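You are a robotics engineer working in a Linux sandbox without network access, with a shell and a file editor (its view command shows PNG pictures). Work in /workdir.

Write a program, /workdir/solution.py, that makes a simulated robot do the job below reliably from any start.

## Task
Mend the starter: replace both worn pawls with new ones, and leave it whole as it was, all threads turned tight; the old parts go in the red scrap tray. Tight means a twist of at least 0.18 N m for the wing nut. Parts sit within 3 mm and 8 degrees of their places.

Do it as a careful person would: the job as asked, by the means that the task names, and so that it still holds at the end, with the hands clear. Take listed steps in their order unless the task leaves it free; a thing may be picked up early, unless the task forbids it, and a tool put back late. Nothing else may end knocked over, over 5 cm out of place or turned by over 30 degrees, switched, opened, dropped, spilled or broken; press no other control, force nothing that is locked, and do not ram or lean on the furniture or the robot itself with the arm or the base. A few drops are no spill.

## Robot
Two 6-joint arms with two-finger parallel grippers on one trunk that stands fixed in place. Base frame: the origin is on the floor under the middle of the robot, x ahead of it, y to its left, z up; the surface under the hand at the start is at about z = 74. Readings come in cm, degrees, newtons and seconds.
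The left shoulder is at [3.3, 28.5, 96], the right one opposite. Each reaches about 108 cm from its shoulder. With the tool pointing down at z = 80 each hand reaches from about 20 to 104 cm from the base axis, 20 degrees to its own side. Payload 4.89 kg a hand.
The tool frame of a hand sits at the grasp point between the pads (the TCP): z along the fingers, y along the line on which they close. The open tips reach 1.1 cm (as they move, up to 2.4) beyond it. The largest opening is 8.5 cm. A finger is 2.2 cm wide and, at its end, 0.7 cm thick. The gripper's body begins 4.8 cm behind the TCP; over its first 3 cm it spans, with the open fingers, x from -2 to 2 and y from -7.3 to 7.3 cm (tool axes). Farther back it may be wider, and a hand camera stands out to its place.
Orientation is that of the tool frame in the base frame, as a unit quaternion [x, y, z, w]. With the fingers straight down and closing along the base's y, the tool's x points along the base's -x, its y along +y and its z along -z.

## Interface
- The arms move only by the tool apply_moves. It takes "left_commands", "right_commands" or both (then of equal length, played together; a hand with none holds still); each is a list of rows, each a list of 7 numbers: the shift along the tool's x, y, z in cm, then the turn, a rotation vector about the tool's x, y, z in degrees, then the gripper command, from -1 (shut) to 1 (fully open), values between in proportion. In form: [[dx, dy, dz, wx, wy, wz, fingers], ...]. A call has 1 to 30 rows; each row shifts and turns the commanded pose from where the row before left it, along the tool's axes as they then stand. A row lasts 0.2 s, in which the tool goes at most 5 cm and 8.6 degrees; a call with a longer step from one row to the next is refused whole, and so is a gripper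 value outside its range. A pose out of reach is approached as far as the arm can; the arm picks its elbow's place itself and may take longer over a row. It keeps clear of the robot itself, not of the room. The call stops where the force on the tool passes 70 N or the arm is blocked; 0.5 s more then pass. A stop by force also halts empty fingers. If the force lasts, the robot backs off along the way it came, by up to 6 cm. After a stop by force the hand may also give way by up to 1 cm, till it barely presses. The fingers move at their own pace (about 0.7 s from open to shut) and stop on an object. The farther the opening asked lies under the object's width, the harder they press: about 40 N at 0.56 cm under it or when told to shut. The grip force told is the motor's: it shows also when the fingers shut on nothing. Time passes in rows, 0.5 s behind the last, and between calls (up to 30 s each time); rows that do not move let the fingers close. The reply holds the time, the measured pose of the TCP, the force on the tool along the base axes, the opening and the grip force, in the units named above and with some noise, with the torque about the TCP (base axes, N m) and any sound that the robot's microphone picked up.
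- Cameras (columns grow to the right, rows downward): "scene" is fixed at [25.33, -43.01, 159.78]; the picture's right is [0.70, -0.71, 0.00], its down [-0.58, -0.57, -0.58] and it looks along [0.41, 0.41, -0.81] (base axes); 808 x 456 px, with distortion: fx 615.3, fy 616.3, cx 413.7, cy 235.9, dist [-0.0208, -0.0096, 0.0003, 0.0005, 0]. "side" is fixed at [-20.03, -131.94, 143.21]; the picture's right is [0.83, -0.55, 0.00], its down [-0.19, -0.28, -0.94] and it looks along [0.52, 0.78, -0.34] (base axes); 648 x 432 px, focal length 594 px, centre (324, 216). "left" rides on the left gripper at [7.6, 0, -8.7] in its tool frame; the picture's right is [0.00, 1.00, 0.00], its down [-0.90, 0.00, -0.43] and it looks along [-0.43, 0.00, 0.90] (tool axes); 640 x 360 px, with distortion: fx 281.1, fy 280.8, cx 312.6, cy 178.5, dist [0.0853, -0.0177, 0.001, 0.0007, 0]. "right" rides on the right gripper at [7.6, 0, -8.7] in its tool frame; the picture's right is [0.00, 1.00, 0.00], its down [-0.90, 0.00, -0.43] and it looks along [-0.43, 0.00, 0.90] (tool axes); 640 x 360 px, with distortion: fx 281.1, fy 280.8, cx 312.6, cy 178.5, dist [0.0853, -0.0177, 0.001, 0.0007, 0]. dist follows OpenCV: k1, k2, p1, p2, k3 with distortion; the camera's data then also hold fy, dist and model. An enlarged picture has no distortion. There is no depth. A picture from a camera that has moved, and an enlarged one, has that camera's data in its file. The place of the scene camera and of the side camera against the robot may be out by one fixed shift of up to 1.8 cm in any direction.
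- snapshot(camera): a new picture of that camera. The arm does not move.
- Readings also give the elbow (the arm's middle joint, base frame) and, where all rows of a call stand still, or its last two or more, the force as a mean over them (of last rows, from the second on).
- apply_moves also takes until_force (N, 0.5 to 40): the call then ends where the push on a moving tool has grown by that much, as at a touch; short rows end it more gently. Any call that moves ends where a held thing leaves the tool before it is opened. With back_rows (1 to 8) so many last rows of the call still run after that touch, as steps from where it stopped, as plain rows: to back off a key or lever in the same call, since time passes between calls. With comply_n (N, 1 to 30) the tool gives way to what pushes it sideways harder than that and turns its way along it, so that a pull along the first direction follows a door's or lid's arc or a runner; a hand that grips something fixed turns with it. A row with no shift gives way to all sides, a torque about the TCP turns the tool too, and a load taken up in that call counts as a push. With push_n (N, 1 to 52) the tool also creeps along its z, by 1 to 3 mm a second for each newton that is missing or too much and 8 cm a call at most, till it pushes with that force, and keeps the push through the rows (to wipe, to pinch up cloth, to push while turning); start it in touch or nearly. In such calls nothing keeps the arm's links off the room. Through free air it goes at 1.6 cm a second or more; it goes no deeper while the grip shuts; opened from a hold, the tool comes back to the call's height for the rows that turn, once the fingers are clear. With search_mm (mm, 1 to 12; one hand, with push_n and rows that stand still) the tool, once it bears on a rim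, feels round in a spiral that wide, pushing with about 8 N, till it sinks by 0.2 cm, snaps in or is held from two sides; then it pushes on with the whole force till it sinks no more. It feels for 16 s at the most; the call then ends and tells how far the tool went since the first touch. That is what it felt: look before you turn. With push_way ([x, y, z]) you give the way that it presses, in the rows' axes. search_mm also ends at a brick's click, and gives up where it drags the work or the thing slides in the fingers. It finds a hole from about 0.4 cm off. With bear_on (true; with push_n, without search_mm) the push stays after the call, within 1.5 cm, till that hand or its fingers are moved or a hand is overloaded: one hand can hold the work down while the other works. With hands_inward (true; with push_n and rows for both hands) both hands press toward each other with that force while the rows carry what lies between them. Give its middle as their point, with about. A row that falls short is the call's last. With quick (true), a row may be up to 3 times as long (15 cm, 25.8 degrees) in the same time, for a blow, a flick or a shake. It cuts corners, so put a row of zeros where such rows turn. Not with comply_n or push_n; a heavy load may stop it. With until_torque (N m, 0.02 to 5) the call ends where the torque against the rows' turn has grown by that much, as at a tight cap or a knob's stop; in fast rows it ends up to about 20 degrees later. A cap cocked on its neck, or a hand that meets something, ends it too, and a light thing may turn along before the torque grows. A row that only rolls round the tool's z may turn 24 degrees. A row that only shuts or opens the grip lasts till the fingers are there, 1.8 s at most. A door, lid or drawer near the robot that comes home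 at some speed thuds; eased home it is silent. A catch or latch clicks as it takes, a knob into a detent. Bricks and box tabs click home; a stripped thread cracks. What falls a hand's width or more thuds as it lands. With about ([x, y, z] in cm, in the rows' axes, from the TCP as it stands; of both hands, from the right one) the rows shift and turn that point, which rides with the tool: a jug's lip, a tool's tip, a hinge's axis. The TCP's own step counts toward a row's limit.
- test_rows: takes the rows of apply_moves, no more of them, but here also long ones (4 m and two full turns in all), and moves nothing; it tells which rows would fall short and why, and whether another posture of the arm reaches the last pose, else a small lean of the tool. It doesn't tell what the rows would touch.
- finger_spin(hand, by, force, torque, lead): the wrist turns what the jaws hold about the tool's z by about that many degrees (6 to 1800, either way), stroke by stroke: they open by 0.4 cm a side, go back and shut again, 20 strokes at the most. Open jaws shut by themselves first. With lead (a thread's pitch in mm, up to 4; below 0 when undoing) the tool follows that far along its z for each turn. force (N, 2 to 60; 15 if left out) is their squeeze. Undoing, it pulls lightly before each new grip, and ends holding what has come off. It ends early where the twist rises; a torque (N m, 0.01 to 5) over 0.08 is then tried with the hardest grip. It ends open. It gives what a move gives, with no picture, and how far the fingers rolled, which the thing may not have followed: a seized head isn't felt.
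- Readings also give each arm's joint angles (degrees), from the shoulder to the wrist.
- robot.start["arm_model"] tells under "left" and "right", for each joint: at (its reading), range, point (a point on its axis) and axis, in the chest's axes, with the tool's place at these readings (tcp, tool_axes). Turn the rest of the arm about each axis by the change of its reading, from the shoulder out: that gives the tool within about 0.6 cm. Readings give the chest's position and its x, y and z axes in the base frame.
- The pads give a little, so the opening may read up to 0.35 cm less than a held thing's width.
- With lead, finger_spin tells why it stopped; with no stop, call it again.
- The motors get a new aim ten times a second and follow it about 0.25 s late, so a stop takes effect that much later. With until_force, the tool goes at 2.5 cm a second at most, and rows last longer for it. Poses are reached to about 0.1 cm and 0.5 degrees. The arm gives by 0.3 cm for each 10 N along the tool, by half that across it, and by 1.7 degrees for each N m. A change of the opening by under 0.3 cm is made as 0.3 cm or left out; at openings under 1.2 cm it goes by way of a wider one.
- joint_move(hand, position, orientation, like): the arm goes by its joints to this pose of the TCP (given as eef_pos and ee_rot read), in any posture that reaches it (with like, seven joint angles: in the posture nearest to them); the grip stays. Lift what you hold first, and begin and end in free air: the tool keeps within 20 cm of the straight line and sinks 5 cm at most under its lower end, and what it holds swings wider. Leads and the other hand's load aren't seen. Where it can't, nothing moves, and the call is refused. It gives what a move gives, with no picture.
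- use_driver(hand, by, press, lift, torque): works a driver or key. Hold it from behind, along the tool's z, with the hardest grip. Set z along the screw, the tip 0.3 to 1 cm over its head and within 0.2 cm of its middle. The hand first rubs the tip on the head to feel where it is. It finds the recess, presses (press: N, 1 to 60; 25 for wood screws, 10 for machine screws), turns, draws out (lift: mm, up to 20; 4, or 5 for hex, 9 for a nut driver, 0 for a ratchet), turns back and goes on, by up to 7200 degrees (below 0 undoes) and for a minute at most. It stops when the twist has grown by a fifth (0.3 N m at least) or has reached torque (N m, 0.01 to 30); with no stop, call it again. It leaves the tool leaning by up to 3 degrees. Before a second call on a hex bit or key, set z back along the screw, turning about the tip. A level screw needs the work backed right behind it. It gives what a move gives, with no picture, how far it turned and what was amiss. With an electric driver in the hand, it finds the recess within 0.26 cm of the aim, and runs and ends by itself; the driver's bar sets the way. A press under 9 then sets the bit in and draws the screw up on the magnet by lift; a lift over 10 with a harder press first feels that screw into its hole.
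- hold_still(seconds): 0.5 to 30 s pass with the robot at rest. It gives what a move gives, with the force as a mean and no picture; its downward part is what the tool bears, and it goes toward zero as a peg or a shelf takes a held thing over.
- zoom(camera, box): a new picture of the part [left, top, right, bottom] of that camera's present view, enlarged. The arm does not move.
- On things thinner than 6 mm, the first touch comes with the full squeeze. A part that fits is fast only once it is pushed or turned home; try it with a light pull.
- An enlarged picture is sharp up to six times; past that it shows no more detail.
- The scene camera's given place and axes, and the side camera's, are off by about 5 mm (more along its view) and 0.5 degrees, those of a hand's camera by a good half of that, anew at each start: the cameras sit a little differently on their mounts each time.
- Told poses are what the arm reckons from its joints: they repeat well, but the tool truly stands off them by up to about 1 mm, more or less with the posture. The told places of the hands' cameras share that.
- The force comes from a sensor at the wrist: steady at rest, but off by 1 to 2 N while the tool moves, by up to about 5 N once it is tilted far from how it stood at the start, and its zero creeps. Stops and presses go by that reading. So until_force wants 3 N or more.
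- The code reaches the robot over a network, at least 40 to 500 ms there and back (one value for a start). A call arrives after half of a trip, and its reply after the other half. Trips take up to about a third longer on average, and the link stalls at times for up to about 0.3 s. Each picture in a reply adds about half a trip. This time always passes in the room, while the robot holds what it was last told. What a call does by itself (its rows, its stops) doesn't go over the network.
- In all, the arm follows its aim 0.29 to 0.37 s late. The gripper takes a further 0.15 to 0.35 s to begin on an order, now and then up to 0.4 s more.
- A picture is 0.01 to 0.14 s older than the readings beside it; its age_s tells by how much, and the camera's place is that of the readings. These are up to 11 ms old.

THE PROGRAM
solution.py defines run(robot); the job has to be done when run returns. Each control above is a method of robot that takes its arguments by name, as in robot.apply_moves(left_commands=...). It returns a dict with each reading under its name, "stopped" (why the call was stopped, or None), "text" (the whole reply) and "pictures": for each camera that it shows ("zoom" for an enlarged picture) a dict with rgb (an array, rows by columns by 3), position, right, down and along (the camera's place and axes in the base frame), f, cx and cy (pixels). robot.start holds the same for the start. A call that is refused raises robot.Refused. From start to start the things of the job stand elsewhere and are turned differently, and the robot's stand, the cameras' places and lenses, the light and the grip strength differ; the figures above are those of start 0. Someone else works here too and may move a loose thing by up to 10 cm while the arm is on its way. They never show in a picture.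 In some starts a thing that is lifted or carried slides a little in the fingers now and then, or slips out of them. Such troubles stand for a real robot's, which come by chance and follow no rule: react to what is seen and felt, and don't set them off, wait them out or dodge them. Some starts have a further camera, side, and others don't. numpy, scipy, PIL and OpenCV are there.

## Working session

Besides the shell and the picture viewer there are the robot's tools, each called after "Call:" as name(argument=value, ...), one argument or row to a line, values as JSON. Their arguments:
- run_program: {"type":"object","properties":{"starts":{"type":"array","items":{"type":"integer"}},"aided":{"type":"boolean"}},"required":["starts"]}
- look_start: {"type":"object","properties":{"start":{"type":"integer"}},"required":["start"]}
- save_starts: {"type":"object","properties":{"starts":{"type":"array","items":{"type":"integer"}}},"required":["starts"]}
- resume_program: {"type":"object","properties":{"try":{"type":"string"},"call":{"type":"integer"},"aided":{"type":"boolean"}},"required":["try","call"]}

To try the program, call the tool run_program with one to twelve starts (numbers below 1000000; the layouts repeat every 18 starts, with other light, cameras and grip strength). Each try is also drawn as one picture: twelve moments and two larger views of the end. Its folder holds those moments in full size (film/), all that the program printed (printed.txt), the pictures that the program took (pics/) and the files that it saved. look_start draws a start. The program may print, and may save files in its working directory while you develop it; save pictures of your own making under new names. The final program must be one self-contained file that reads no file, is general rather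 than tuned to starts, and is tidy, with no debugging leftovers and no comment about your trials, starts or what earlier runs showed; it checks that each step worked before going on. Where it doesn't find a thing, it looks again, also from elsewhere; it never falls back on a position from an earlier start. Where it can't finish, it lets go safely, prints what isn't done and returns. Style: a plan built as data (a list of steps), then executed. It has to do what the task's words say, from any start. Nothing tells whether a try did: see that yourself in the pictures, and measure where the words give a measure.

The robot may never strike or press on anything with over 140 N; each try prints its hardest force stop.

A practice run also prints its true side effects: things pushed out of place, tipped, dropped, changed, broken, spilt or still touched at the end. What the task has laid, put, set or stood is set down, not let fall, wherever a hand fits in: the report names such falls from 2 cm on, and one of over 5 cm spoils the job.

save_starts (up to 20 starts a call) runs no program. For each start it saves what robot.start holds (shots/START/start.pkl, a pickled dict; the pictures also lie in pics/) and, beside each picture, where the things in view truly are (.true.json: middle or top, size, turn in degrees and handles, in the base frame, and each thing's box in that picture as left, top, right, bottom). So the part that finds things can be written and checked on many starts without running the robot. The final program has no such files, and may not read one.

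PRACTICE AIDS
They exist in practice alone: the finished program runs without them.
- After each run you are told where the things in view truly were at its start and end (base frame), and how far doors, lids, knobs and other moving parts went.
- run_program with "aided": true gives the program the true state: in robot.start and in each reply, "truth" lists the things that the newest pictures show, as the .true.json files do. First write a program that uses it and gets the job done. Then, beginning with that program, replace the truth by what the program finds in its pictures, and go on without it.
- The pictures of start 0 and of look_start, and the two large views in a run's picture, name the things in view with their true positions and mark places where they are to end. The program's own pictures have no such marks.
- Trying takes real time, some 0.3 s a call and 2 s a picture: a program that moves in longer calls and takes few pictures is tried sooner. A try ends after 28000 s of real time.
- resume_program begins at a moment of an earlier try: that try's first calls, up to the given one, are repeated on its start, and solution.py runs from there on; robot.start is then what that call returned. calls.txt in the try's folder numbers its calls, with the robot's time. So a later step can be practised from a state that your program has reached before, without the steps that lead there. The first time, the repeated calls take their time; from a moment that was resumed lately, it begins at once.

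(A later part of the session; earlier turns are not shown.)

View /workdir/pics/m.png

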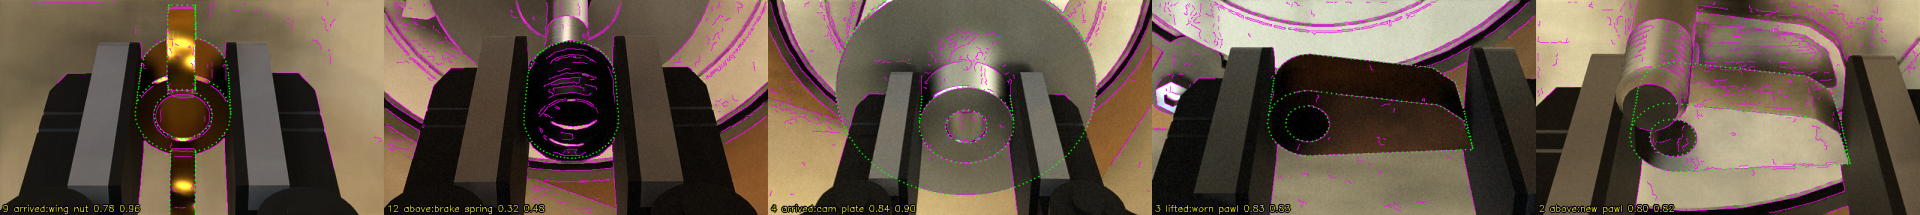

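```bash
cd /workdir; ls; ls src; wc -l src/*; cat src/a_geometry.py src/b_things.py
```

```text
aided.py
bundle.py
cal011.pkl
dl.py
dv.py
lib0.py
mont.py
mounts011.pkl
pics
runs
shots
solution.py
src
start0
summ.py
t1.py
t10.py
t2.py
t3.py
t4.py
t5.py
t6.py
t7.py
t8.py
t9.py
a_geometry.py
b_things.py
c_vision.py
d_arm.py
e_bench.py
  167 src/a_geometry.py
  127 src/b_things.py
  189 src/c_vision.py
  161 src/d_arm.py
   82 src/e_bench.py
  726 total
"""Mend a recoil starter: new pawls in, worn pawls to the scrap tray, wing nut tight.

Lengths are in cm and angles in degrees. A pose is a 4 x 4 matrix, in the base frame
unless it is said to be in another.
"""
from dataclasses import dataclass, field
from functools import lru_cache
from itertools import product

import cv2
import numpy as np
from numpy.linalg import inv, norm
from scipy.spatial import cKDTree
from scipy.spatial.transform import Rotation

TABLE = 74.0


# ---------------------------------------------------------------- poses and shapes

def frame(p=(0, 0, 0), yaw=0.0, pitch=0.0, roll=0.0):
    T = np.eye(4)
    T[:3, :3] = Rotation.from_euler('ZYX', [yaw, pitch, roll], degrees=True).as_matrix()
    T[:3, 3] = p
    return T


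def place(T, points):
    return np.asarray(points, float) @ T[:3, :3].T + T[:3, 3]


def shifted(T, by):
    T = T.copy()
    T[:3, 3] += by
    return T


def turned(T, rotvec):
    """T turned about its own origin by a rotation vector (radians, outer axes)."""
    T = T.copy()
    T[:3, :3] = Rotation.from_rotvec(rotvec).as_matrix() @ T[:3, :3]
    return T


def wrap(angle, period=360):
    return (angle + period / 2) % period - period / 2


def bearing(v):
    return np.degrees(np.arctan2(v[1], v[0]))


def tilt(T):
    return np.degrees(np.arccos(np.clip(T[2, 2], -1, 1)))


def arc(r, centre=(0, 0), start=0, end=345, step=15):
    a = np.radians(np.arange(start, end + 1, step))
    return np.c_[np.cos(a), np.sin(a)] * r + centre


def box(x0, x1, y0, y1):
    return np.array([[x0, y0], [x1, y0], [x1, y1], [x0, y1]], float)


def grid(xs, ys, zs=(0,)):
    return np.array(list(product(xs, ys, zs)), float)


def span(half, step):
    n = int(round(half / step))
    return np.arange(-n, n + 1) * step


def along(loop, gap):
    """Even steps round a closed outline: for each, its side and the share of that side passed."""
    lengths = norm(np.roll(loop, -1, 0) - loop, axis=1)
    s = np.arange(gap / 2, lengths.sum(), gap)
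    i = np.searchsorted(lengths.cumsum(), s).clip(0, len(loop) - 1)
    return i, (1 - (lengths.cumsum()[i] - s) / lengths[i])[:, None]


@dataclass
class Prism:
    """A convex, anticlockwise outline drawn up from low to high, in the frame `at`.

    `drawn` names the edges that show in pictures: t(op), b(ottom), s(ides).
    `marks` are further outlines on the end faces, such as the rim of a hole.
    """
    outline: np.ndarray
    low: float
    high: float
    drawn: str = 'tbs'
    marks: tuple = ()
    at: np.ndarray = field(default_factory=frame)

    def level(self, xy, z):
        return np.c_[xy, np.broadcast_to(z, len(xy))]

    def corners(self):
        return place(self.at, np.r_[self.level(self.outline, self.low), self.level(self.outline, self.high)])

    def sides(self):
        d = np.roll(self.outline, -1, 0) - self.outline
        return self.level(d[:, ::-1] * [1, -1] / norm(d, axis=1)[:, None], 0)

    def planes(self):
        n = self.sides()
        offsets = np.r_[(n[:, :2] * self.outline).sum(1), self.high, -self.low]
        n = np.r_[n, [[0, 0, 1], [0, 0, -1]]] @ self.at[:3, :3].T
        return n, offsets + n @ self.at[:3, 3]

    def edges(self, gap):
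        """Rows of: point, direction, the normals of the two faces that meet there."""
        rows = [np.empty((0, 4, 3))]
        for name, z, up in (('t', self.high, 1), ('b', self.low, -1)):
            for k, loop in enumerate([self.outline, *self.marks] if name in self.drawn else []):
                i, part = along(loop, gap)
                d = (np.roll(loop, -1, 0) - loop)[i]
                end = np.tile([0, 0, up], (len(i), 1))
                rows.append(np.stack([self.level(loop[i] + d * part, z), self.level(d / norm(d, axis=1)[:, None], 0),
                                      end, end if k else self.sides()[i]], 1))
        for z in np.arange(self.low + gap / 2, self.high, gap) if 's' in self.drawn else []:
            n = self.sides()
            rows.append(np.stack([self.level(self.outline, z), np.tile([0, 0, 1], (len(n), 1)),
                                  n, np.roll(n, 1, 0)], 1))
        rows = np.concatenate(rows) @ self.at[:3, :3].T
        rows[:, 0] += self.at[:3, 3]
        return rows


class Shape:
    """A thing made of prisms, with its edges sampled every `gap`."""

    def __init__(self, gap, *prisms):
        self.prisms, self.gap = prisms, gap
        self.corners = np.concatenate([p.corners() for p in prisms])
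        self.planes = [p.planes() for p in prisms]
        self.edges = np.concatenate([p.edges(gap) for p in prisms])
        agree = (self.edges[:, 2] * self.edges[:, 3]).sum(1)
        self.crisp = (agree < 0.5) | (agree > 0.99999)

    def seen(self, T, eye):
        """Points and directions of the edges that can be seen from eye."""
        eye = place(inv(T), eye)
        facing = np.einsum('nkj,nj->nk', self.edges[:, 2:], eye - self.edges[:, 0]) > 0
        edges = self.edges[(facing[:, 0] != facing[:, 1]) | (facing[:, 0] & self.crisp)]
        for normals, offsets in self.planes if len(self.planes) > 1 else []:
            room = offsets - 0.02 - edges[:, 0] @ normals.T
            rate = (eye - edges[:, 0]) @ normals.T + 1e-9
            enter = np.where(rate < 0, room / rate, 0).max(1)
            edges = edges[enter >= np.where(rate > 0, room / rate, 1).min(1)]
        return place(T, edges[:, 0]), edges[:, 1] @ T[:3, :3].T


class Coil(Shape):
    """A dark, open thing of which only the silhouette counts."""

    def seen(self, T, eye):
        points = place(T, self.corners)
        axes = np.linalg.svd([T[:3, 3] - eye])[2]
        rays = (points - eye) @ axes.T
        flat = rays[:, 1:] / rays[:, :1] * norm(T[:3, 3] - eye)
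        hull = cv2.convexHull(flat.astype(np.float32), returnPoints=False).ravel()
        i, part = along(flat[hull], self.gap)
        ways = (np.roll(points[hull], -1, 0) - points[hull])[i]
        return points[hull][i] + ways * part, ways / norm(ways, axis=1)[:, None]


# ---------------------------------------------------------------- what the things look like

@dataclass
class Hold:
    """A way to pinch a part: along `axis` at `point`, with the finger tips `depth` below it."""
    axis: tuple
    point: tuple
    width: float
    depth: float
    exact: bool = False


@dataclass
class Kind:
    """A sort of part. `downs` are the sides it can rest on, the upright one first.

    `period` is the turn about its axis after which it looks the same (0: round).
    `coloured` tells whether a red, green and blue may be its colour.
    """
    shape: Shape
    downs: list
    period: int
    holds: list
    coloured: object

    def rests(self, level):
        """Its poses on a flat surface at this height, for every side and heading."""
        poses = []
        for down in self.downs:
            T = frame()
            T[:3, :3] = Rotation.align_vectors([0, 0, -1], down)[0].as_matrix()
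            T[2, 3] = level - self.bottom(T)
            period = self.period if down[:2] == (0, 0) else 360
            poses += [frame(yaw=yaw) @ T for yaw in range(0, max(period, 1), 10)]
        return poses

    def bottom(self, T):
        return place(T, self.shape.corners)[:, 2].min()


def all_round(z, width, depth, exact):
    return [Hold((x, y, 0), (0, 0, z), width, depth, exact) for x, y in arc(1, end=165)]


def pawl(at=frame()):
    outline = np.r_[arc(0.64, (-1.03, 0), 90, 270), [[1.68, -0.48], [1.49, 0.09], [1.07, 0.39]]]
    return Prism(outline, -0.55, 0.55, marks=(arc(0.35, (-1.03, 0)),), at=at)


def pawl_kind(coloured):
    holds = [Hold((1, 0, 0), (0, 0, 0), 3.35, 0.16, True), Hold((0, 1, 0), (-0.2, 0, 0), 1.25, 0.2),
             Hold((0, 0, 1), (0, 0, 0), 1.1, 0.3)]
    return Kind(Shape(0.08, pawl()), [(0, 0, -1), (0, 0, 1), (0.06, -1, 0), (0.12, 1, 0)], 360, holds, coloured)


WING = np.r_[[[0.68, -0.94]], arc(0.64, (1.36, 0.33), -45, 180)]
NEW_PAWL = pawl_kind(lambda r, g, b: r < 1.3 * g)
WORN_PAWL = pawl_kind(lambda r, g, b: r > 1.3 * g)
WING_NUT = Kind(
    Shape(0.08, Prism(arc(0.77), -1.0, 0.18, marks=(arc(0.47),)),
          *[Prism(WING, -0.2, 0.2, at=frame(yaw=yaw, roll=90)) for yaw in (0, 180)]),
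    [(0, 0, -1), (0, 0, 1), (0.2, 1, 0), (-0.2, 1, 0)], 180,
    [Hold((0, 1, 0), (0, 0, -0.45), 1.5, 0.3, True), Hold((1, 0, 0), (0, 0, 0.28), 4.0, 0.5),
     Hold((0, 0, 1), (0, 0, 0), 2.0, 0.4)],
    lambda r, g, b: b < 0.4 * r)
SPRING = Kind(
    Coil(0.06, Prism(arc(0.75), -0.58, 0.58), Prism(arc(0.62), -0.7, 0.7), Prism(arc(0.3), -0.8, 0.8)),
    [(0, 0, -1), (1, 0, 0)], 0,
    all_round(0, 1.5, 0.5, True) + [Hold((0, 0, 1), (0, 0, 0), 1.6, 0.45)],
    lambda r, g, b: r < 50 and r < 1.4 * g + 4)
CAM_PLATE = Kind(
    Shape(0.12, Prism(arc(3.19, end=354, step=6), -0.65, -0.44, 'tb'),
          Prism(arc(1.08), -0.65, 0.64, 'ts', (arc(0.47),)), Prism(arc(0.47), -0.65, 0, 'b')),
    [(0, 0, -1), (0, 0, 1)], 0,
    all_round(0.1, 2.2, 0.25, True) + all_round(-0.55, 6.35, 0.5, False),
    lambda r, g, b: r < 1.4 * g)

# The starter's frame is on the table under its stud; the seats are given in the reel's frame.
REEL_TOP, PIN_TOP, STUD_TOP, THREAD_PITCH = 4.2, 5.25, 9.25, 0.125
PAWL_SEATS = [frame(yaw=yaw) @ frame((1.03, -2.5, 4.75)) for yaw in (0, 180)]
PLATE_SEAT, SPRING_SEAT, NUT_SEAT = frame((0, 0, 5.95)), frame((0, 0, 7.4)), frame((0, 0, 9.2))
PAWL_PAIR = Shape(0.1, *[pawl(seat) for seat in PAWL_SEATS])
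PINS = Shape(1, *[Prism(arc(0.28, (0, y)), REEL_TOP, PIN_TOP, '') for y in (-2.5, 2.5)])
STARTER = Shape(
    0.3,
    Prism(box(-9.17, 9.17, -10.45, 10.45), 0, 1.1, 't', (box(-8.8, -7.1, -3.72, 3.72),)),
    Prism(arc(7.15, end=354, step=6), 1.1, 3.7, 't'),
    Prism(arc(6.28, end=354, step=6), 1.1, REEL_TOP, 't'),
    *[Prism(arc(0.65, (x, y), step=30), 1.1, REEL_TOP - 0.3, 't') for x, y in arc(8.1, step=120)],
    Prism(box(-2.85, 2.85, -0.75, 0.75), 2.6, 4.1, '', at=frame((-3.95, 10.3, 0), 27)),
    Prism(box(-0.5, 0.5, -3.5, 0), 2.8, 3.8, '', at=frame((-3.95, 10.3, 0), 24)),
    Prism(arc(0.75, step=30), REEL_TOP, 5.3, ''),
    Prism(arc(0.4, step=30), REEL_TOP, STUD_TOP, ''))

TRAY_FLOOR, TRAY_RIM = 0.4, 3.0
TRAY = Shape(0.4, Prism(box(-7.5, 7.5, -5.5, 5.5), 0, TRAY_RIM, 'ts', (box(-7.1, 7.1, -5.1, 5.1),)))
TRAY_WALLS = Shape(1, Prism(box(-7.5, 7.5, -5.5, 5.5), 0, TRAY_FLOOR, ''),
                   *[Prism(wall, 0, TRAY_RIM, '', at=frame(yaw=yaw))
                     for wall in (box(7.1, 7.5, -5.5, 5.5), box(-7.5, 7.5, 5.1, 5.5)) for yaw in (0, 180)])

# In the tool's frame: the light side faces of the fully open fingers.
FINGER_FACES = Shape(0.08, *[Prism(box(-0.78, 2.6, y - 0.25, y + 0.25), 1.0, 1.1, 't', at=frame(pitch=90))
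                             for y in (-4.67, 4.67)])


def finger_tips(width):
    """How far the finger tips reach beyond the TCP at this opening."""
    return np.interp(width, [0, 1.3, 2, 4, 6, 8.5], [2.38, 2.42, 2.40, 2.23, 1.87, 1.08])


def finger_blocks(width):
    """The fingers as blocks in the tool's frame: x half-width, y from, y to, z from, z to."""
    tip, y = finger_tips(width), width / 2
    return [(1.1, y, y + 0.7, tip - 3.7, tip), (0.75, y + 0.7, y + 1.3, tip - 3.7, tip - 0.9),
            (1.4, y, y + 1.5, -4.8, tip - 3.7), (1.95, y, max(y + 3, 6.3), -4.8, tip - 5.2)]


@lru_cache
def hand_points(width):
    """Points in the tool's frame on the fingers, the gripper's body and its camera."""
    def block(x, y0, y1, z0, z1):
        return grid(*[np.linspace(a, b, 2 + int((b - a) / 0.7)) for a, b in ((-x, x), (y0, y1))], (z0, z1))
    half = np.concatenate([block(*b) for b in finger_blocks(width)])
    return np.r_[half, half * [1, -1, 1], grid((-2, 0, 2), span(7.3, 0.9), (-4.8,)),
                 grid(span(4, 1), span(4, 1), (-8,)), grid(np.arange(5, 10.1), span(4.5, 0.9), (-7.2, -10))]
```

```bash
cd /workdir; cat src/c_vision.py
```

```text
# ---------------------------------------------------------------- pictures

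class View:
    """An undistorted picture with its camera's pose and the edges found in it."""
    BINS = 12

    def __init__(self, picture, camera, blinds=()):
        self.picture, self.blinds = picture, blinds
        self.rgb = np.ascontiguousarray(picture['rgb'][..., :3])
        self.camera, self.eye, self.to_camera = camera, camera[:3, 3], inv(camera)
        self.f, self.centre = picture['f'], np.array([picture['cx'], picture['cy']])
        self.size = np.array(self.rgb.shape[1::-1])
        self.open = np.zeros(self.rgb.shape[:2], np.uint8)
        self.open[3:-3, 3:-3] = 1
        for corners in blinds:
            self.paint(self.open, corners, 0)
        slope, angle = self.slopes(1.2)
        sharp = (self.slopes(3.0)[0] < 0.75 * slope) & (slope > 0.12 * cv2.dilate(slope, np.ones((9, 9))))
        level = 100 / max(0.7, 2.6 * np.percentile(slope, 25))
        gradient = [np.clip(slope * level * g(angle), -3e4, 3e4).astype(np.int16) for g in (np.cos, np.sin)]
        found = cv2.Canny(*gradient, 100, 170, L2gradient=True) * self.open * sharp
        _, labels, stats, _ = cv2.connectedComponentsWithStats(found)
        v, u = np.nonzero(found * (stats[labels, cv2.CC_STAT_AREA] > 5))
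        self.points, self.angles = np.c_[u, v].astype(float), angle[v, u]
        self.faint = np.clip(100 / (slope[v, u] * level), 0, 1)
        self.trees, self.maps = {}, {}

    def filled(self, point):
        """This view with light gaps and glints closed, for a coil near the given point."""
        disc = cv2.getStructuringElement(cv2.MORPH_ELLIPSE, (2 * round(0.13 * self.scale(point)) + 1,) * 2)
        rgb = cv2.morphologyEx(cv2.GaussianBlur(self.rgb, (0, 0), 0.8), cv2.MORPH_OPEN, disc)
        return View({**self.picture, 'rgb': np.clip(rgb, 8, 80)}, self.camera, self.blinds)

    def slopes(self, blur):
        soft = cv2.GaussianBlur(self.rgb.astype(np.float32), (0, 0), blur)
        gx, gy = cv2.Sobel(soft, -1, 1, 0) / 8, cv2.Sobel(soft, -1, 0, 1) / 8
        even, odd = (gx * gx - gy * gy).mean(2), 2 * (gx * gy).mean(2)
        return np.sqrt(np.hypot(even, odd)), np.arctan2(odd, even) / 2

    def project(self, points):
        p = place(self.to_camera, points)
        return p[..., :2] / np.maximum(p[..., 2:], 0.5) * self.f + self.centre

    def paint(self, image, corners, value):
        cv2.fillConvexPoly(image, cv2.convexHull(self.project(corners).round().astype(np.int32)), value)

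    def index(self, uv):
        u, v = np.moveaxis(np.clip(uv.round(), 0, self.size - 1).astype(int), -1, 0)
        return v, u

    def scale(self, point):
        return self.f / max(place(self.to_camera, point)[2], 1)

    def silhouettes(self, things):
        inside = np.zeros_like(self.open)
        for shape, T in things:
            for prism in shape.prisms:
                self.paint(inside, place(T, prism.corners()), 1)
        return inside

    def colour(self, shape, T):
        pixels = self.rgb[self.silhouettes([(shape, T)]) & self.open > 0]
        return np.median(pixels, 0) if len(pixels) else np.zeros(3)

    def bare_table(self, around):
        """The smooth, even-coloured region that most of these table points lie in."""
        v, u = self.index(self.project(around))
        v, u = v[self.open[v, u] > 0], u[self.open[v, u] > 0]
        if len(v) < 20:
            return np.zeros_like(self.open)
        soft = cv2.GaussianBlur(self.rgb.astype(np.float32), (0, 0), 1.2) + 1
        usual = np.median(soft[v, u], 0)
        light = (soft / usual).mean(2)
        plain = (abs(soft / usual / light[..., None] - 1).max(2) < 0.2) & (light > 0.25)
        smooth = self.slopes(1.2)[0] < 0.04 * usual.mean() * np.sqrt(light)
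        labels = cv2.connectedComponents(cv2.erode(self.open * (plain & smooth), np.ones((3, 3))), connectivity=4)[1]
        votes = np.bincount(labels[v, u], minlength=labels.max() + 1)
        votes[0] = 0
        return (votes > 0.1 * len(v))[labels].astype(np.uint8)

    def islands(self, things, around):
        """Where small, sharply outlined things lie on the bare table, the known things left out."""
        table = self.bare_table(around)
        rest = self.open & ~table & ~cv2.dilate(self.silhouettes(things), np.ones((5, 5)))
        count, labels, stats, middles = cv2.connectedComponentsWithStats(rest)
        slope, found = self.slopes(1.2)[0], []
        for k in range(1, count if table.any() else 0):
            ray = self.camera[:3, :3] @ np.r_[(middles[k] - self.centre) / self.f, 1]
            point = self.eye + ray * (TABLE + 0.6 - self.eye[2]) / min(ray[2], -0.1)
            if 1 < stats[k, cv2.CC_STAT_AREA] / self.scale(point) ** 2 < 70:
                found.append((slope[labels == k].max() / self.rgb[table > 0].mean(), point))
        return [point for contrast, point in sorted(found, key=lambda item: -item[0]) if contrast > 0.07]

    def outline(self, shape, T):
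        """The shape's visible edge points, their pixels and the angles of their normals."""
        points, ways = shape.seen(T, self.eye)
        uv = self.project(points)
        d = self.project(points + 0.01 * ways) - uv
        return points, uv, np.arctan2(d[:, 0], -d[:, 1])

    def nearest(self, uv, angles, reach):
        """For each pixel the nearest edge that runs the same way, and how far off it is."""
        def key(uv, angles, faint):
            return np.c_[uv, reach * np.c_[1.5 * np.cos(2 * angles), 1.5 * np.sin(2 * angles), 0.7 * faint]]
        if reach not in self.trees:
            self.trees[reach] = cKDTree(np.r_[key(self.points, self.angles, self.faint), [[-1e4] * 5]])
        off, i = self.trees[reach].query(key(uv, angles, 0 * angles))
        return np.r_[self.points, [[-1e4] * 2]][i], off / reach

    def closeness(self, reach):
        """For each edge direction, a map of how much nearer than by chance such an edge is."""
        if reach not in self.maps:
            maps = []
            for k in range(self.BINS):
                along = abs(wrap(np.degrees(self.angles) - 180 * k / self.BINS, 180)) < 15
                clear = np.ones_like(self.open)
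                clear[self.index(self.points[along])] = 0
                near = np.clip(1 - (cv2.distanceTransform(clear, cv2.DIST_L2, 3) / reach) ** 2, 0, 1)
                maps.append(near - 0.6 * cv2.blur(near, (8 * reach, 8 * reach)))
            self.maps[reach] = np.where(self.open, np.stack(maps), 0.15).astype(np.float32)
        return self.maps[reach]

    def search(self, shape, poses, shifts, slack):
        """The best of the shifts for each of the poses, as (score, pose), best first."""
        middle = np.mean([T[:3, 3] for T in poses], 0)
        maps = self.closeness(max(2, round(slack * self.scale(middle))))
        moves = self.project(middle + shifts) - self.project(middle)
        found = []
        for T in poses:
            _, uv, angles = self.outline(shape, T)
            some = slice(None, None, max(1, len(uv) // 70))
            bins = (angles[some] / np.pi * self.BINS).round().astype(int) % self.BINS
            scores = maps[(bins, *self.index(uv[some] + moves[:, None]))].mean(1)
            found.append((scores.max(), shifted(T, shifts[scores.argmax()])))
        return sorted(found, key=lambda item: -item[0])


def refine(views, shape, start, spread, slack=0.2):
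    """Pull a pose onto the edges in the views; return the share of edges found, and the pose.

    `spread` tells how far the pose may be from `start`: three shifts and three turns.
    """
    T, stiffness = start, np.diag(1 / np.r_[spread[:3], np.radians(spread[3:])] ** 2)
    for width in np.geomspace(slack, slack / 5, 5).repeat(2):
        away = np.r_[(T - start)[:3, 3], Rotation.from_matrix(T[:3, :3] @ start[:3, :3].T).as_rotvec()]
        A, b, hits, count = stiffness.copy(), -stiffness @ away, 0, 0
        for view in views:
            points, uv, angles = view.outline(shape, T)
            shown = view.open[view.index(uv)] > 0
            count += max(shown.sum(), 0.55 * len(uv) / len(views), 1)
            points, uv, angles = points[shown], uv[shown], angles[shown]
            target, off = view.nearest(uv, angles, max(2, round(width * view.scale(T[:3, 3]))))
            n = np.c_[np.cos(angles), np.sin(angles)]
            planes = np.c_[n, -(n * (target - view.centre)).sum(1) / view.f] @ view.camera[:3, :3].T
            J = np.c_[planes, np.cross(points - T[:3, 3], planes)]
            weight = np.clip(1 - (off / 1.6) ** 2, 0, 1) ** 2 * 25 / max(len(off), 50) / width ** 2
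            A += J.T * weight @ J
            b -= J.T * weight @ (planes * (points - view.eye)).sum(1)
            hits += (off < 1).sum()
        step = np.linalg.solve(A, b)
        T = shifted(turned(T, step[3:]), step[:3])
    return hits / count, T


RESTING, LEANING = (1, 1, 0.03, 0.7, 0.7, 20), (1, 1, 0.4, 12, 12, 20)


def match(views, shape, poses, shifts, spread, slack=0.25, each=3):
    """Fits of a shape near these poses and shifts, sought in the last view, as (score, pose), best first."""
    if isinstance(shape, Coil):
        views = [view.filled(poses[0][:3, 3]) for view in views]
    tried = []
    for _, T in views[-1].search(shape, poses, shifts, slack):
        if len(tried) < 9 and sum(T[2, :3] @ other[2, :3] > 0.97 for other in tried) < each:
            tried.append(T)
    return sorted((refine(views, shape, T, spread, slack) for T in tried), key=lambda fit: -fit[0])


def find_fixture(view, shape, period, places):
    """The best fit of a large thing that stands on the table near one of these places."""
    tries = []
    for x, y, _ in places:
        if view.open[view.index(view.project((x, y, TABLE + 2)))]:
            poses = [frame((x, y, TABLE), yaw) for yaw in range(0, period, 6)]
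            tries += view.search(shape, poses, grid(span(5, 0.4), span(5, 0.4)), 0.6)[:2]
    fits = [refine([view], shape, T, (2, 2, 0.03, 0.1, 0.1, 10), 0.8) for _, T in sorted(tries, key=lambda t: -t[0])[:6]]
    return max(fits, key=lambda fit: fit[0], default=(0, None))
```

```bash
cd /workdir; cat src/d_arm.py src/e_bench.py
```

```text
# ---------------------------------------------------------------- one arm

class Trouble(Exception):
    """Something went wrong that another go may mend."""


class Stuck(Exception):
    """The job can't be finished."""


def tool_pose(p, yaw, lean=0.0):
    """The tool pointing down. At yaw 0 its camera is on the robot's side; a positive lean raises the camera."""
    return frame(p, yaw, 180 + lean)


def upright_lean(held):
    """The lean of the tool that stands a part, given in the tool's frame, upright."""
    return np.degrees(np.arctan2(held[0, 2], -held[2, 2]))


class Arm:
    HAND, WRIST, OFFSET, STRETCH, ROLL = 24.2, 10.0, 13.3, 81.0, 170

    def __init__(self, robot, side):
        self.robot, self.side, self.inward = robot, side, 1 if side == 'right' else -1
        self.shoulder = np.add(robot.start['chest position'], robot.start['arm_model'][side]['point'][0])
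        self.standby = tool_pose(self.shoulder + (39, 0, 7), 0)
        self.note(robot.start)
        self.pose, self.opening = self.measured, 8.5
        self.lens = robot.start['pictures'][side]
        camera = frame()
        camera[:3] = np.transpose([self.lens[k] for k in ('right', 'down', 'along', 'position')])
        camera[:3, :3] = Rotation.from_matrix(camera[:3, :3]).as_matrix()
        self.mount = inv(self.measured) @ camera

    def note(self, reply):
        self.measured = frame(reply[self.side + '_eef_pos'])
        self.measured[:3, :3] = Rotation.from_quat(reply[self.side + '_ee_rot']).as_matrix()
        self.width, self.twist = reply[self.side + '_width'], reply[self.side + '_moment'][2]

    # What the arm can reach

    def heading(self, point):
        d = np.subtract(point[:2], self.shoulder[:2])
        return bearing(d) - self.inward * np.degrees(np.arcsin(min(self.OFFSET / norm(d), 1)))

    def angles(self, T):
        """Yaw and lean of a tool pose, the yaw wound as the wrist has to turn."""
        heading = self.heading(T[:3, 3])
        yaw = heading + wrap(bearing(T[:3, 1]) - 90 - heading)
        z = (frame(yaw=-yaw) @ T)[:3, 2]
        return yaw, np.degrees(np.arctan2(-z[0], -z[2]))

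    def wrist(self, T):
        """The middles of the wrist's three joints, and the hand's roll."""
        last = T[:3, 3] - self.HAND * T[:3, 2]
        heading = np.radians(self.heading(last))
        across = np.array([-np.sin(heading), np.cos(heading), 0])
        ahead = np.cross(T[:3, 2], across)
        ahead /= norm(ahead)
        middle = last - self.WRIST * ahead
        return np.array([middle - self.inward * self.OFFSET * across, middle, last]), bearing(-ahead @ T[:3, :2])

    def reaches(self, T):
        joints, roll = self.wrist(T)
        askew = abs((joints[1] - joints[0]) @ T[:3, 2]) / self.OFFSET
        return 28 < norm(joints[0] - self.shoulder) < self.STRETCH and abs(roll) < self.ROLL and askew < 0.93

    def within_reach(self, T):
        """The pose, drawn back toward the shoulder as far as the arm needs."""
        back = (self.shoulder - T[:3, 3]) * (1, 1, 0)
        poses = [shifted(T, back / norm(back) * d) for d in range(40)]
        return next((pose for pose in poses if self.reaches(pose)), T)

    def wrist_points(self, T):
        middles = np.r_[self.wrist(T)[0], place(T, [(0, 0, -16)])]
        return (middles[:, None] + np.c_[arc(6.5, step=45), np.full(8, -5.5)]).reshape(-1, 3)

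    # Moving

    def play(self, rows, **options):
        """Run rows of six numbers at the present opening; tell whether a touch or a twist stopped them."""
        grip = float(np.clip(self.opening / 4.25 - 1, -1, 1))
        rows = [[*map(float, row), grip] for row in rows]
        for first in range(0, len(rows), 30):
            reply = self.robot.apply_moves(**{self.side + '_commands': rows[first:first + 30]}, **options)
            self.note(reply)
            if reply['stopped']:
                break
        stopped = reply['stopped']
        off = (self.measured - self.pose)[:3, 3]
        swing = np.degrees(Rotation.from_matrix((inv(self.pose) @ self.measured)[:3, :3]).magnitude())
        loose = stopped or 'push_n' in options
        self.pose = self.measured if loose or norm(off) > 0.16 or swing > 0.8 else shifted(self.pose, 0.3 * off)
        if stopped and 'left the tool' in stopped:
            raise Trouble('it slipped out of the fingers')
        if stopped and not options:
            raise Trouble(stopped)
        if not loose and (norm(off) > 1.2 or swing > 6):
            raise Trouble('the arm fell short')
        return bool(stopped)

    def follow(self, poses, **options):
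        rows = []
        for pose in poses:
            step, self.pose = inv(self.pose) @ pose, pose
            rows.append([*step[:3, 3], *Rotation.from_matrix(step[:3, :3]).as_rotvec(degrees=True)])
        return self.play(rows, **options)

    def move(self, target, step=2.5, **options):
        """Go straight to a pose, `step` cm a row."""
        a, b = (np.r_[T[:3, 3], self.angles(T)] for T in (self.pose, target))
        count = int(max(norm((b - a)[:3]) / step, norm((b - a)[3:]) / 7.5)) + 1
        return self.follow([tool_pose(v[:3], *v[3:]) for v in np.linspace(a, b, count + 1)[1:]], **options)

    def rise(self, by, step=1.5, **options):
        return self.move(shifted(self.pose, (0, 0, by)), step, **options)

    def roll(self, angle, step=23.0, **options):
        """Turn the hand about its own axis, anticlockwise as seen from above."""
        count = int(abs(angle) / step) + 1
        self.pose = self.pose @ frame(yaw=-angle)
        return self.play([[0, 0, 0, 0, 0, -angle / count]] * count, **options)

    def rest(self, rows=1, **options):
        return self.play([[0] * 6] * rows, **options)

    def grip(self, opening):
        if abs(opening - self.opening) > 0.05:
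            self.opening = opening
            self.rest(2)

    # Seeing

    def look(self, point=None, half=4.0, hidden=(), fingers=True):
        """A view of `half` cm above and below a point, or of all that the hand's camera sees."""
        camera, size = self.measured @ self.mount, np.array(self.lens['rgb'].shape[1::-1])
        middle, reach = size / 2, size / 2
        if point is not None:
            p = place(inv(camera), point)
            depth = max(p[2], 5)
            reach = size / size[1] * np.clip(self.lens['f'] * half / depth, size[1] / 12, size[1] / 2)
            ray = np.clip(p[:2] / depth, -1.2, 1.2)
            ray = ray * (1 + self.lens.get('dist', [0])[0] * ray @ ray)
            middle = np.clip(ray * self.lens['f'] + (self.lens['cx'], self.lens['cy']), reach, size - reach)
        reply = self.robot.zoom(camera=self.side, box=np.r_[middle - reach, middle + reach].clip(0, None).tolist())
        blinds = [place(self.measured, grid((-x, x), (side * y0, side * y1), (z0, z1)))
                  for x, y0, y1, z0, z1 in finger_blocks(self.width) for side in (1, -1) if fingers]
        return View(reply['pictures']['zoom'], camera, [*blinds, *hidden])

    def calibrate(self):
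        """Find how the camera truly sits by looking at the open fingers; tell whether they were made out."""
        self.grip(8.5)
        views = [self.look(place(self.measured, (1, y, -0.7)), 2.2, fingers=False) for y in (4.5, -4.5)]
        score, T = match(views, FINGER_FACES, [self.measured @ frame((0, 0, z)) for z in span(0.8, 0.2)],
                         grid(span(0.9, 0.06), span(0.9, 0.06)), (0.5, 0.5, 0.5, 0.3, 0.3, 0.3), 0.12, each=9)[0]
        if score > 0.82:
            self.mount = inv(T) @ self.measured @ self.mount
        return score > 0.82


# ---------------------------------------------------------------- the bench as a map

class Ground:
    """The height of what stands on the table, on a fine grid."""
    CORNER, CELL, CELLS = np.array([20.0, -70.0]), 0.1, (1100, 1400)

    def __init__(self, things, base=None):
        self.heights = np.full(self.CELLS, TABLE, np.float32) if base is None else base.copy()
        self.spread = {}
        solids = [place(T, prism.corners()) for shape, T in things for prism in shape.prisms]
        for corners in sorted(solids, key=lambda corners: corners[:, 2].max()):
            outline = cv2.convexHull(np.transpose(self.index(corners)[::-1]).astype(np.int32))
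            cv2.fillConvexPoly(self.heights, outline, float(corners[:, 2].max()))

    @classmethod
    def index(cls, points):
        cells = ((np.asarray(points)[..., :2] - cls.CORNER) / cls.CELL).round().astype(int)
        return tuple(np.moveaxis(cells.clip(0, np.subtract(cls.CELLS, 1)), -1, 0))

    def height(self, points, margin=0.0):
        """The greatest height within the margin of each point."""
        if margin not in self.spread:
            disc = cv2.getStructuringElement(cv2.MORPH_ELLIPSE, (2 * round(margin / self.CELL) + 1,) * 2)
            self.spread[margin] = cv2.dilate(self.heights, disc)
        return self.spread[margin][self.index(points)]

    def clearance(self, points, margin):
        return (points[..., 2] - self.height(points, margin)).min(-1)

    def levels(self, point, reach):
        """Heights on which a part near this point could rest, each with the shifts that lead there."""
        shifts = grid(span(reach, 0.2), span(reach, 0.2))
        under, near = self.height(point + shifts), self.height(point + shifts, 1.0)
        values, counts = np.unique(under.round(1), return_counts=True)
        return [(level, shifts[(under < level + 0.6) & (near > level - 0.1)])
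                for level in values[(counts > 40) & (values < TABLE + 6)]]


def chart(views, things, around):
    """Where the views show bare table, and heights that stand in for the large unknown things."""
    step = 5
    cells = Ground.CORNER + Ground.CELL * step * (np.stack(np.indices(np.divide(Ground.CELLS, step).astype(int)), -1) + 0.5)
    points = np.dstack([cells, np.full(cells.shape[:2], TABLE)])
    bare, covered = np.zeros((2, *cells.shape[:2]), np.uint8)
    for view in views:
        table, index = view.bare_table(around), view.index(view.project(points))
        if table.any():
            bare |= table[index]
            covered |= (view.open & ~view.silhouettes(things))[index]
    disc = cv2.getStructuringElement(cv2.MORPH_ELLIPSE, (13, 13))
    large = cv2.morphologyEx(covered & ~bare, cv2.MORPH_OPEN, disc)
    inside = cv2.distanceTransform(large, cv2.DIST_L2, 3) * step * Ground.CELL
    free = cv2.morphologyEx(bare, cv2.MORPH_CLOSE, disc) & ~large
    return [cv2.resize(layer, Ground.CELLS[::-1], interpolation=cv2.INTER_NEAREST)
            for layer in (free, TABLE + np.minimum(2 * inside, 27))]


def route(arm, target, points, ground, floor, gap, margin, vias):
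    """The lowest way of tool poses to above the target that keeps the points (tool frame) clear."""
    start = arm.pose
    a, b = np.array(arm.angles(start)), np.array(arm.angles(target))
    ways = []
    for via, (begin, end) in product([[], *([v] for v in vias)], ((0, 1), (0, 0.5), (0.5, 1))):
        stops = np.array([start[:2, 3], *via, target[:2, 3]])
        run = np.r_[0, (norm(np.diff(stops, axis=0), axis=1) + 1e-6).cumsum()]
        count = 2 * (int(max(run[-1] / 2.4, norm(b - a) / 7.5 / (end - begin))) + 1)
        s = np.linspace(0, 1, count + 1)
        yaw, lean = (a + np.clip((s[:, None] - begin) / (end - begin), 0, 1) * (b - a)).T
        poses = np.tile(np.eye(4), (count + 1, 1, 1))
        poses[:, :3, :3] = Rotation.from_euler('ZY', np.c_[yaw, 180 + lean], degrees=True).as_matrix()
        poses[:, :2, 3] = np.transpose([np.interp(s * run[-1], run, c) for c in stops.T])
        swept = points @ poses[:, :3, :3].transpose(0, 2, 1) + poses[:, None, :3, 3]
        need = (np.maximum(ground.height(swept, margin), floor) - swept[..., 2]).max(1) + gap
        need = np.maximum(need, min(start[2, 3], target[2, 3]))
        apart = abs(np.arange(count + 1) - np.arange(count + 1)[:, None])
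        poses[:, 2, 3] = np.max([(need - 1.2 * (apart - 1).clip(0)).max(1),
                                 start[2, 3] - 1.2 * apart[0], target[2, 3] - 1.2 * apart[-1]], 0)
        ways.append(((poses[:, 2, 3] - TABLE).sum(), poses[::2]))
    ways = [poses for _, poses in sorted(ways, key=lambda way: way[0])]
    return next((poses for poses in ways if all(map(arm.reaches, poses[1:]))), ways[0])
```

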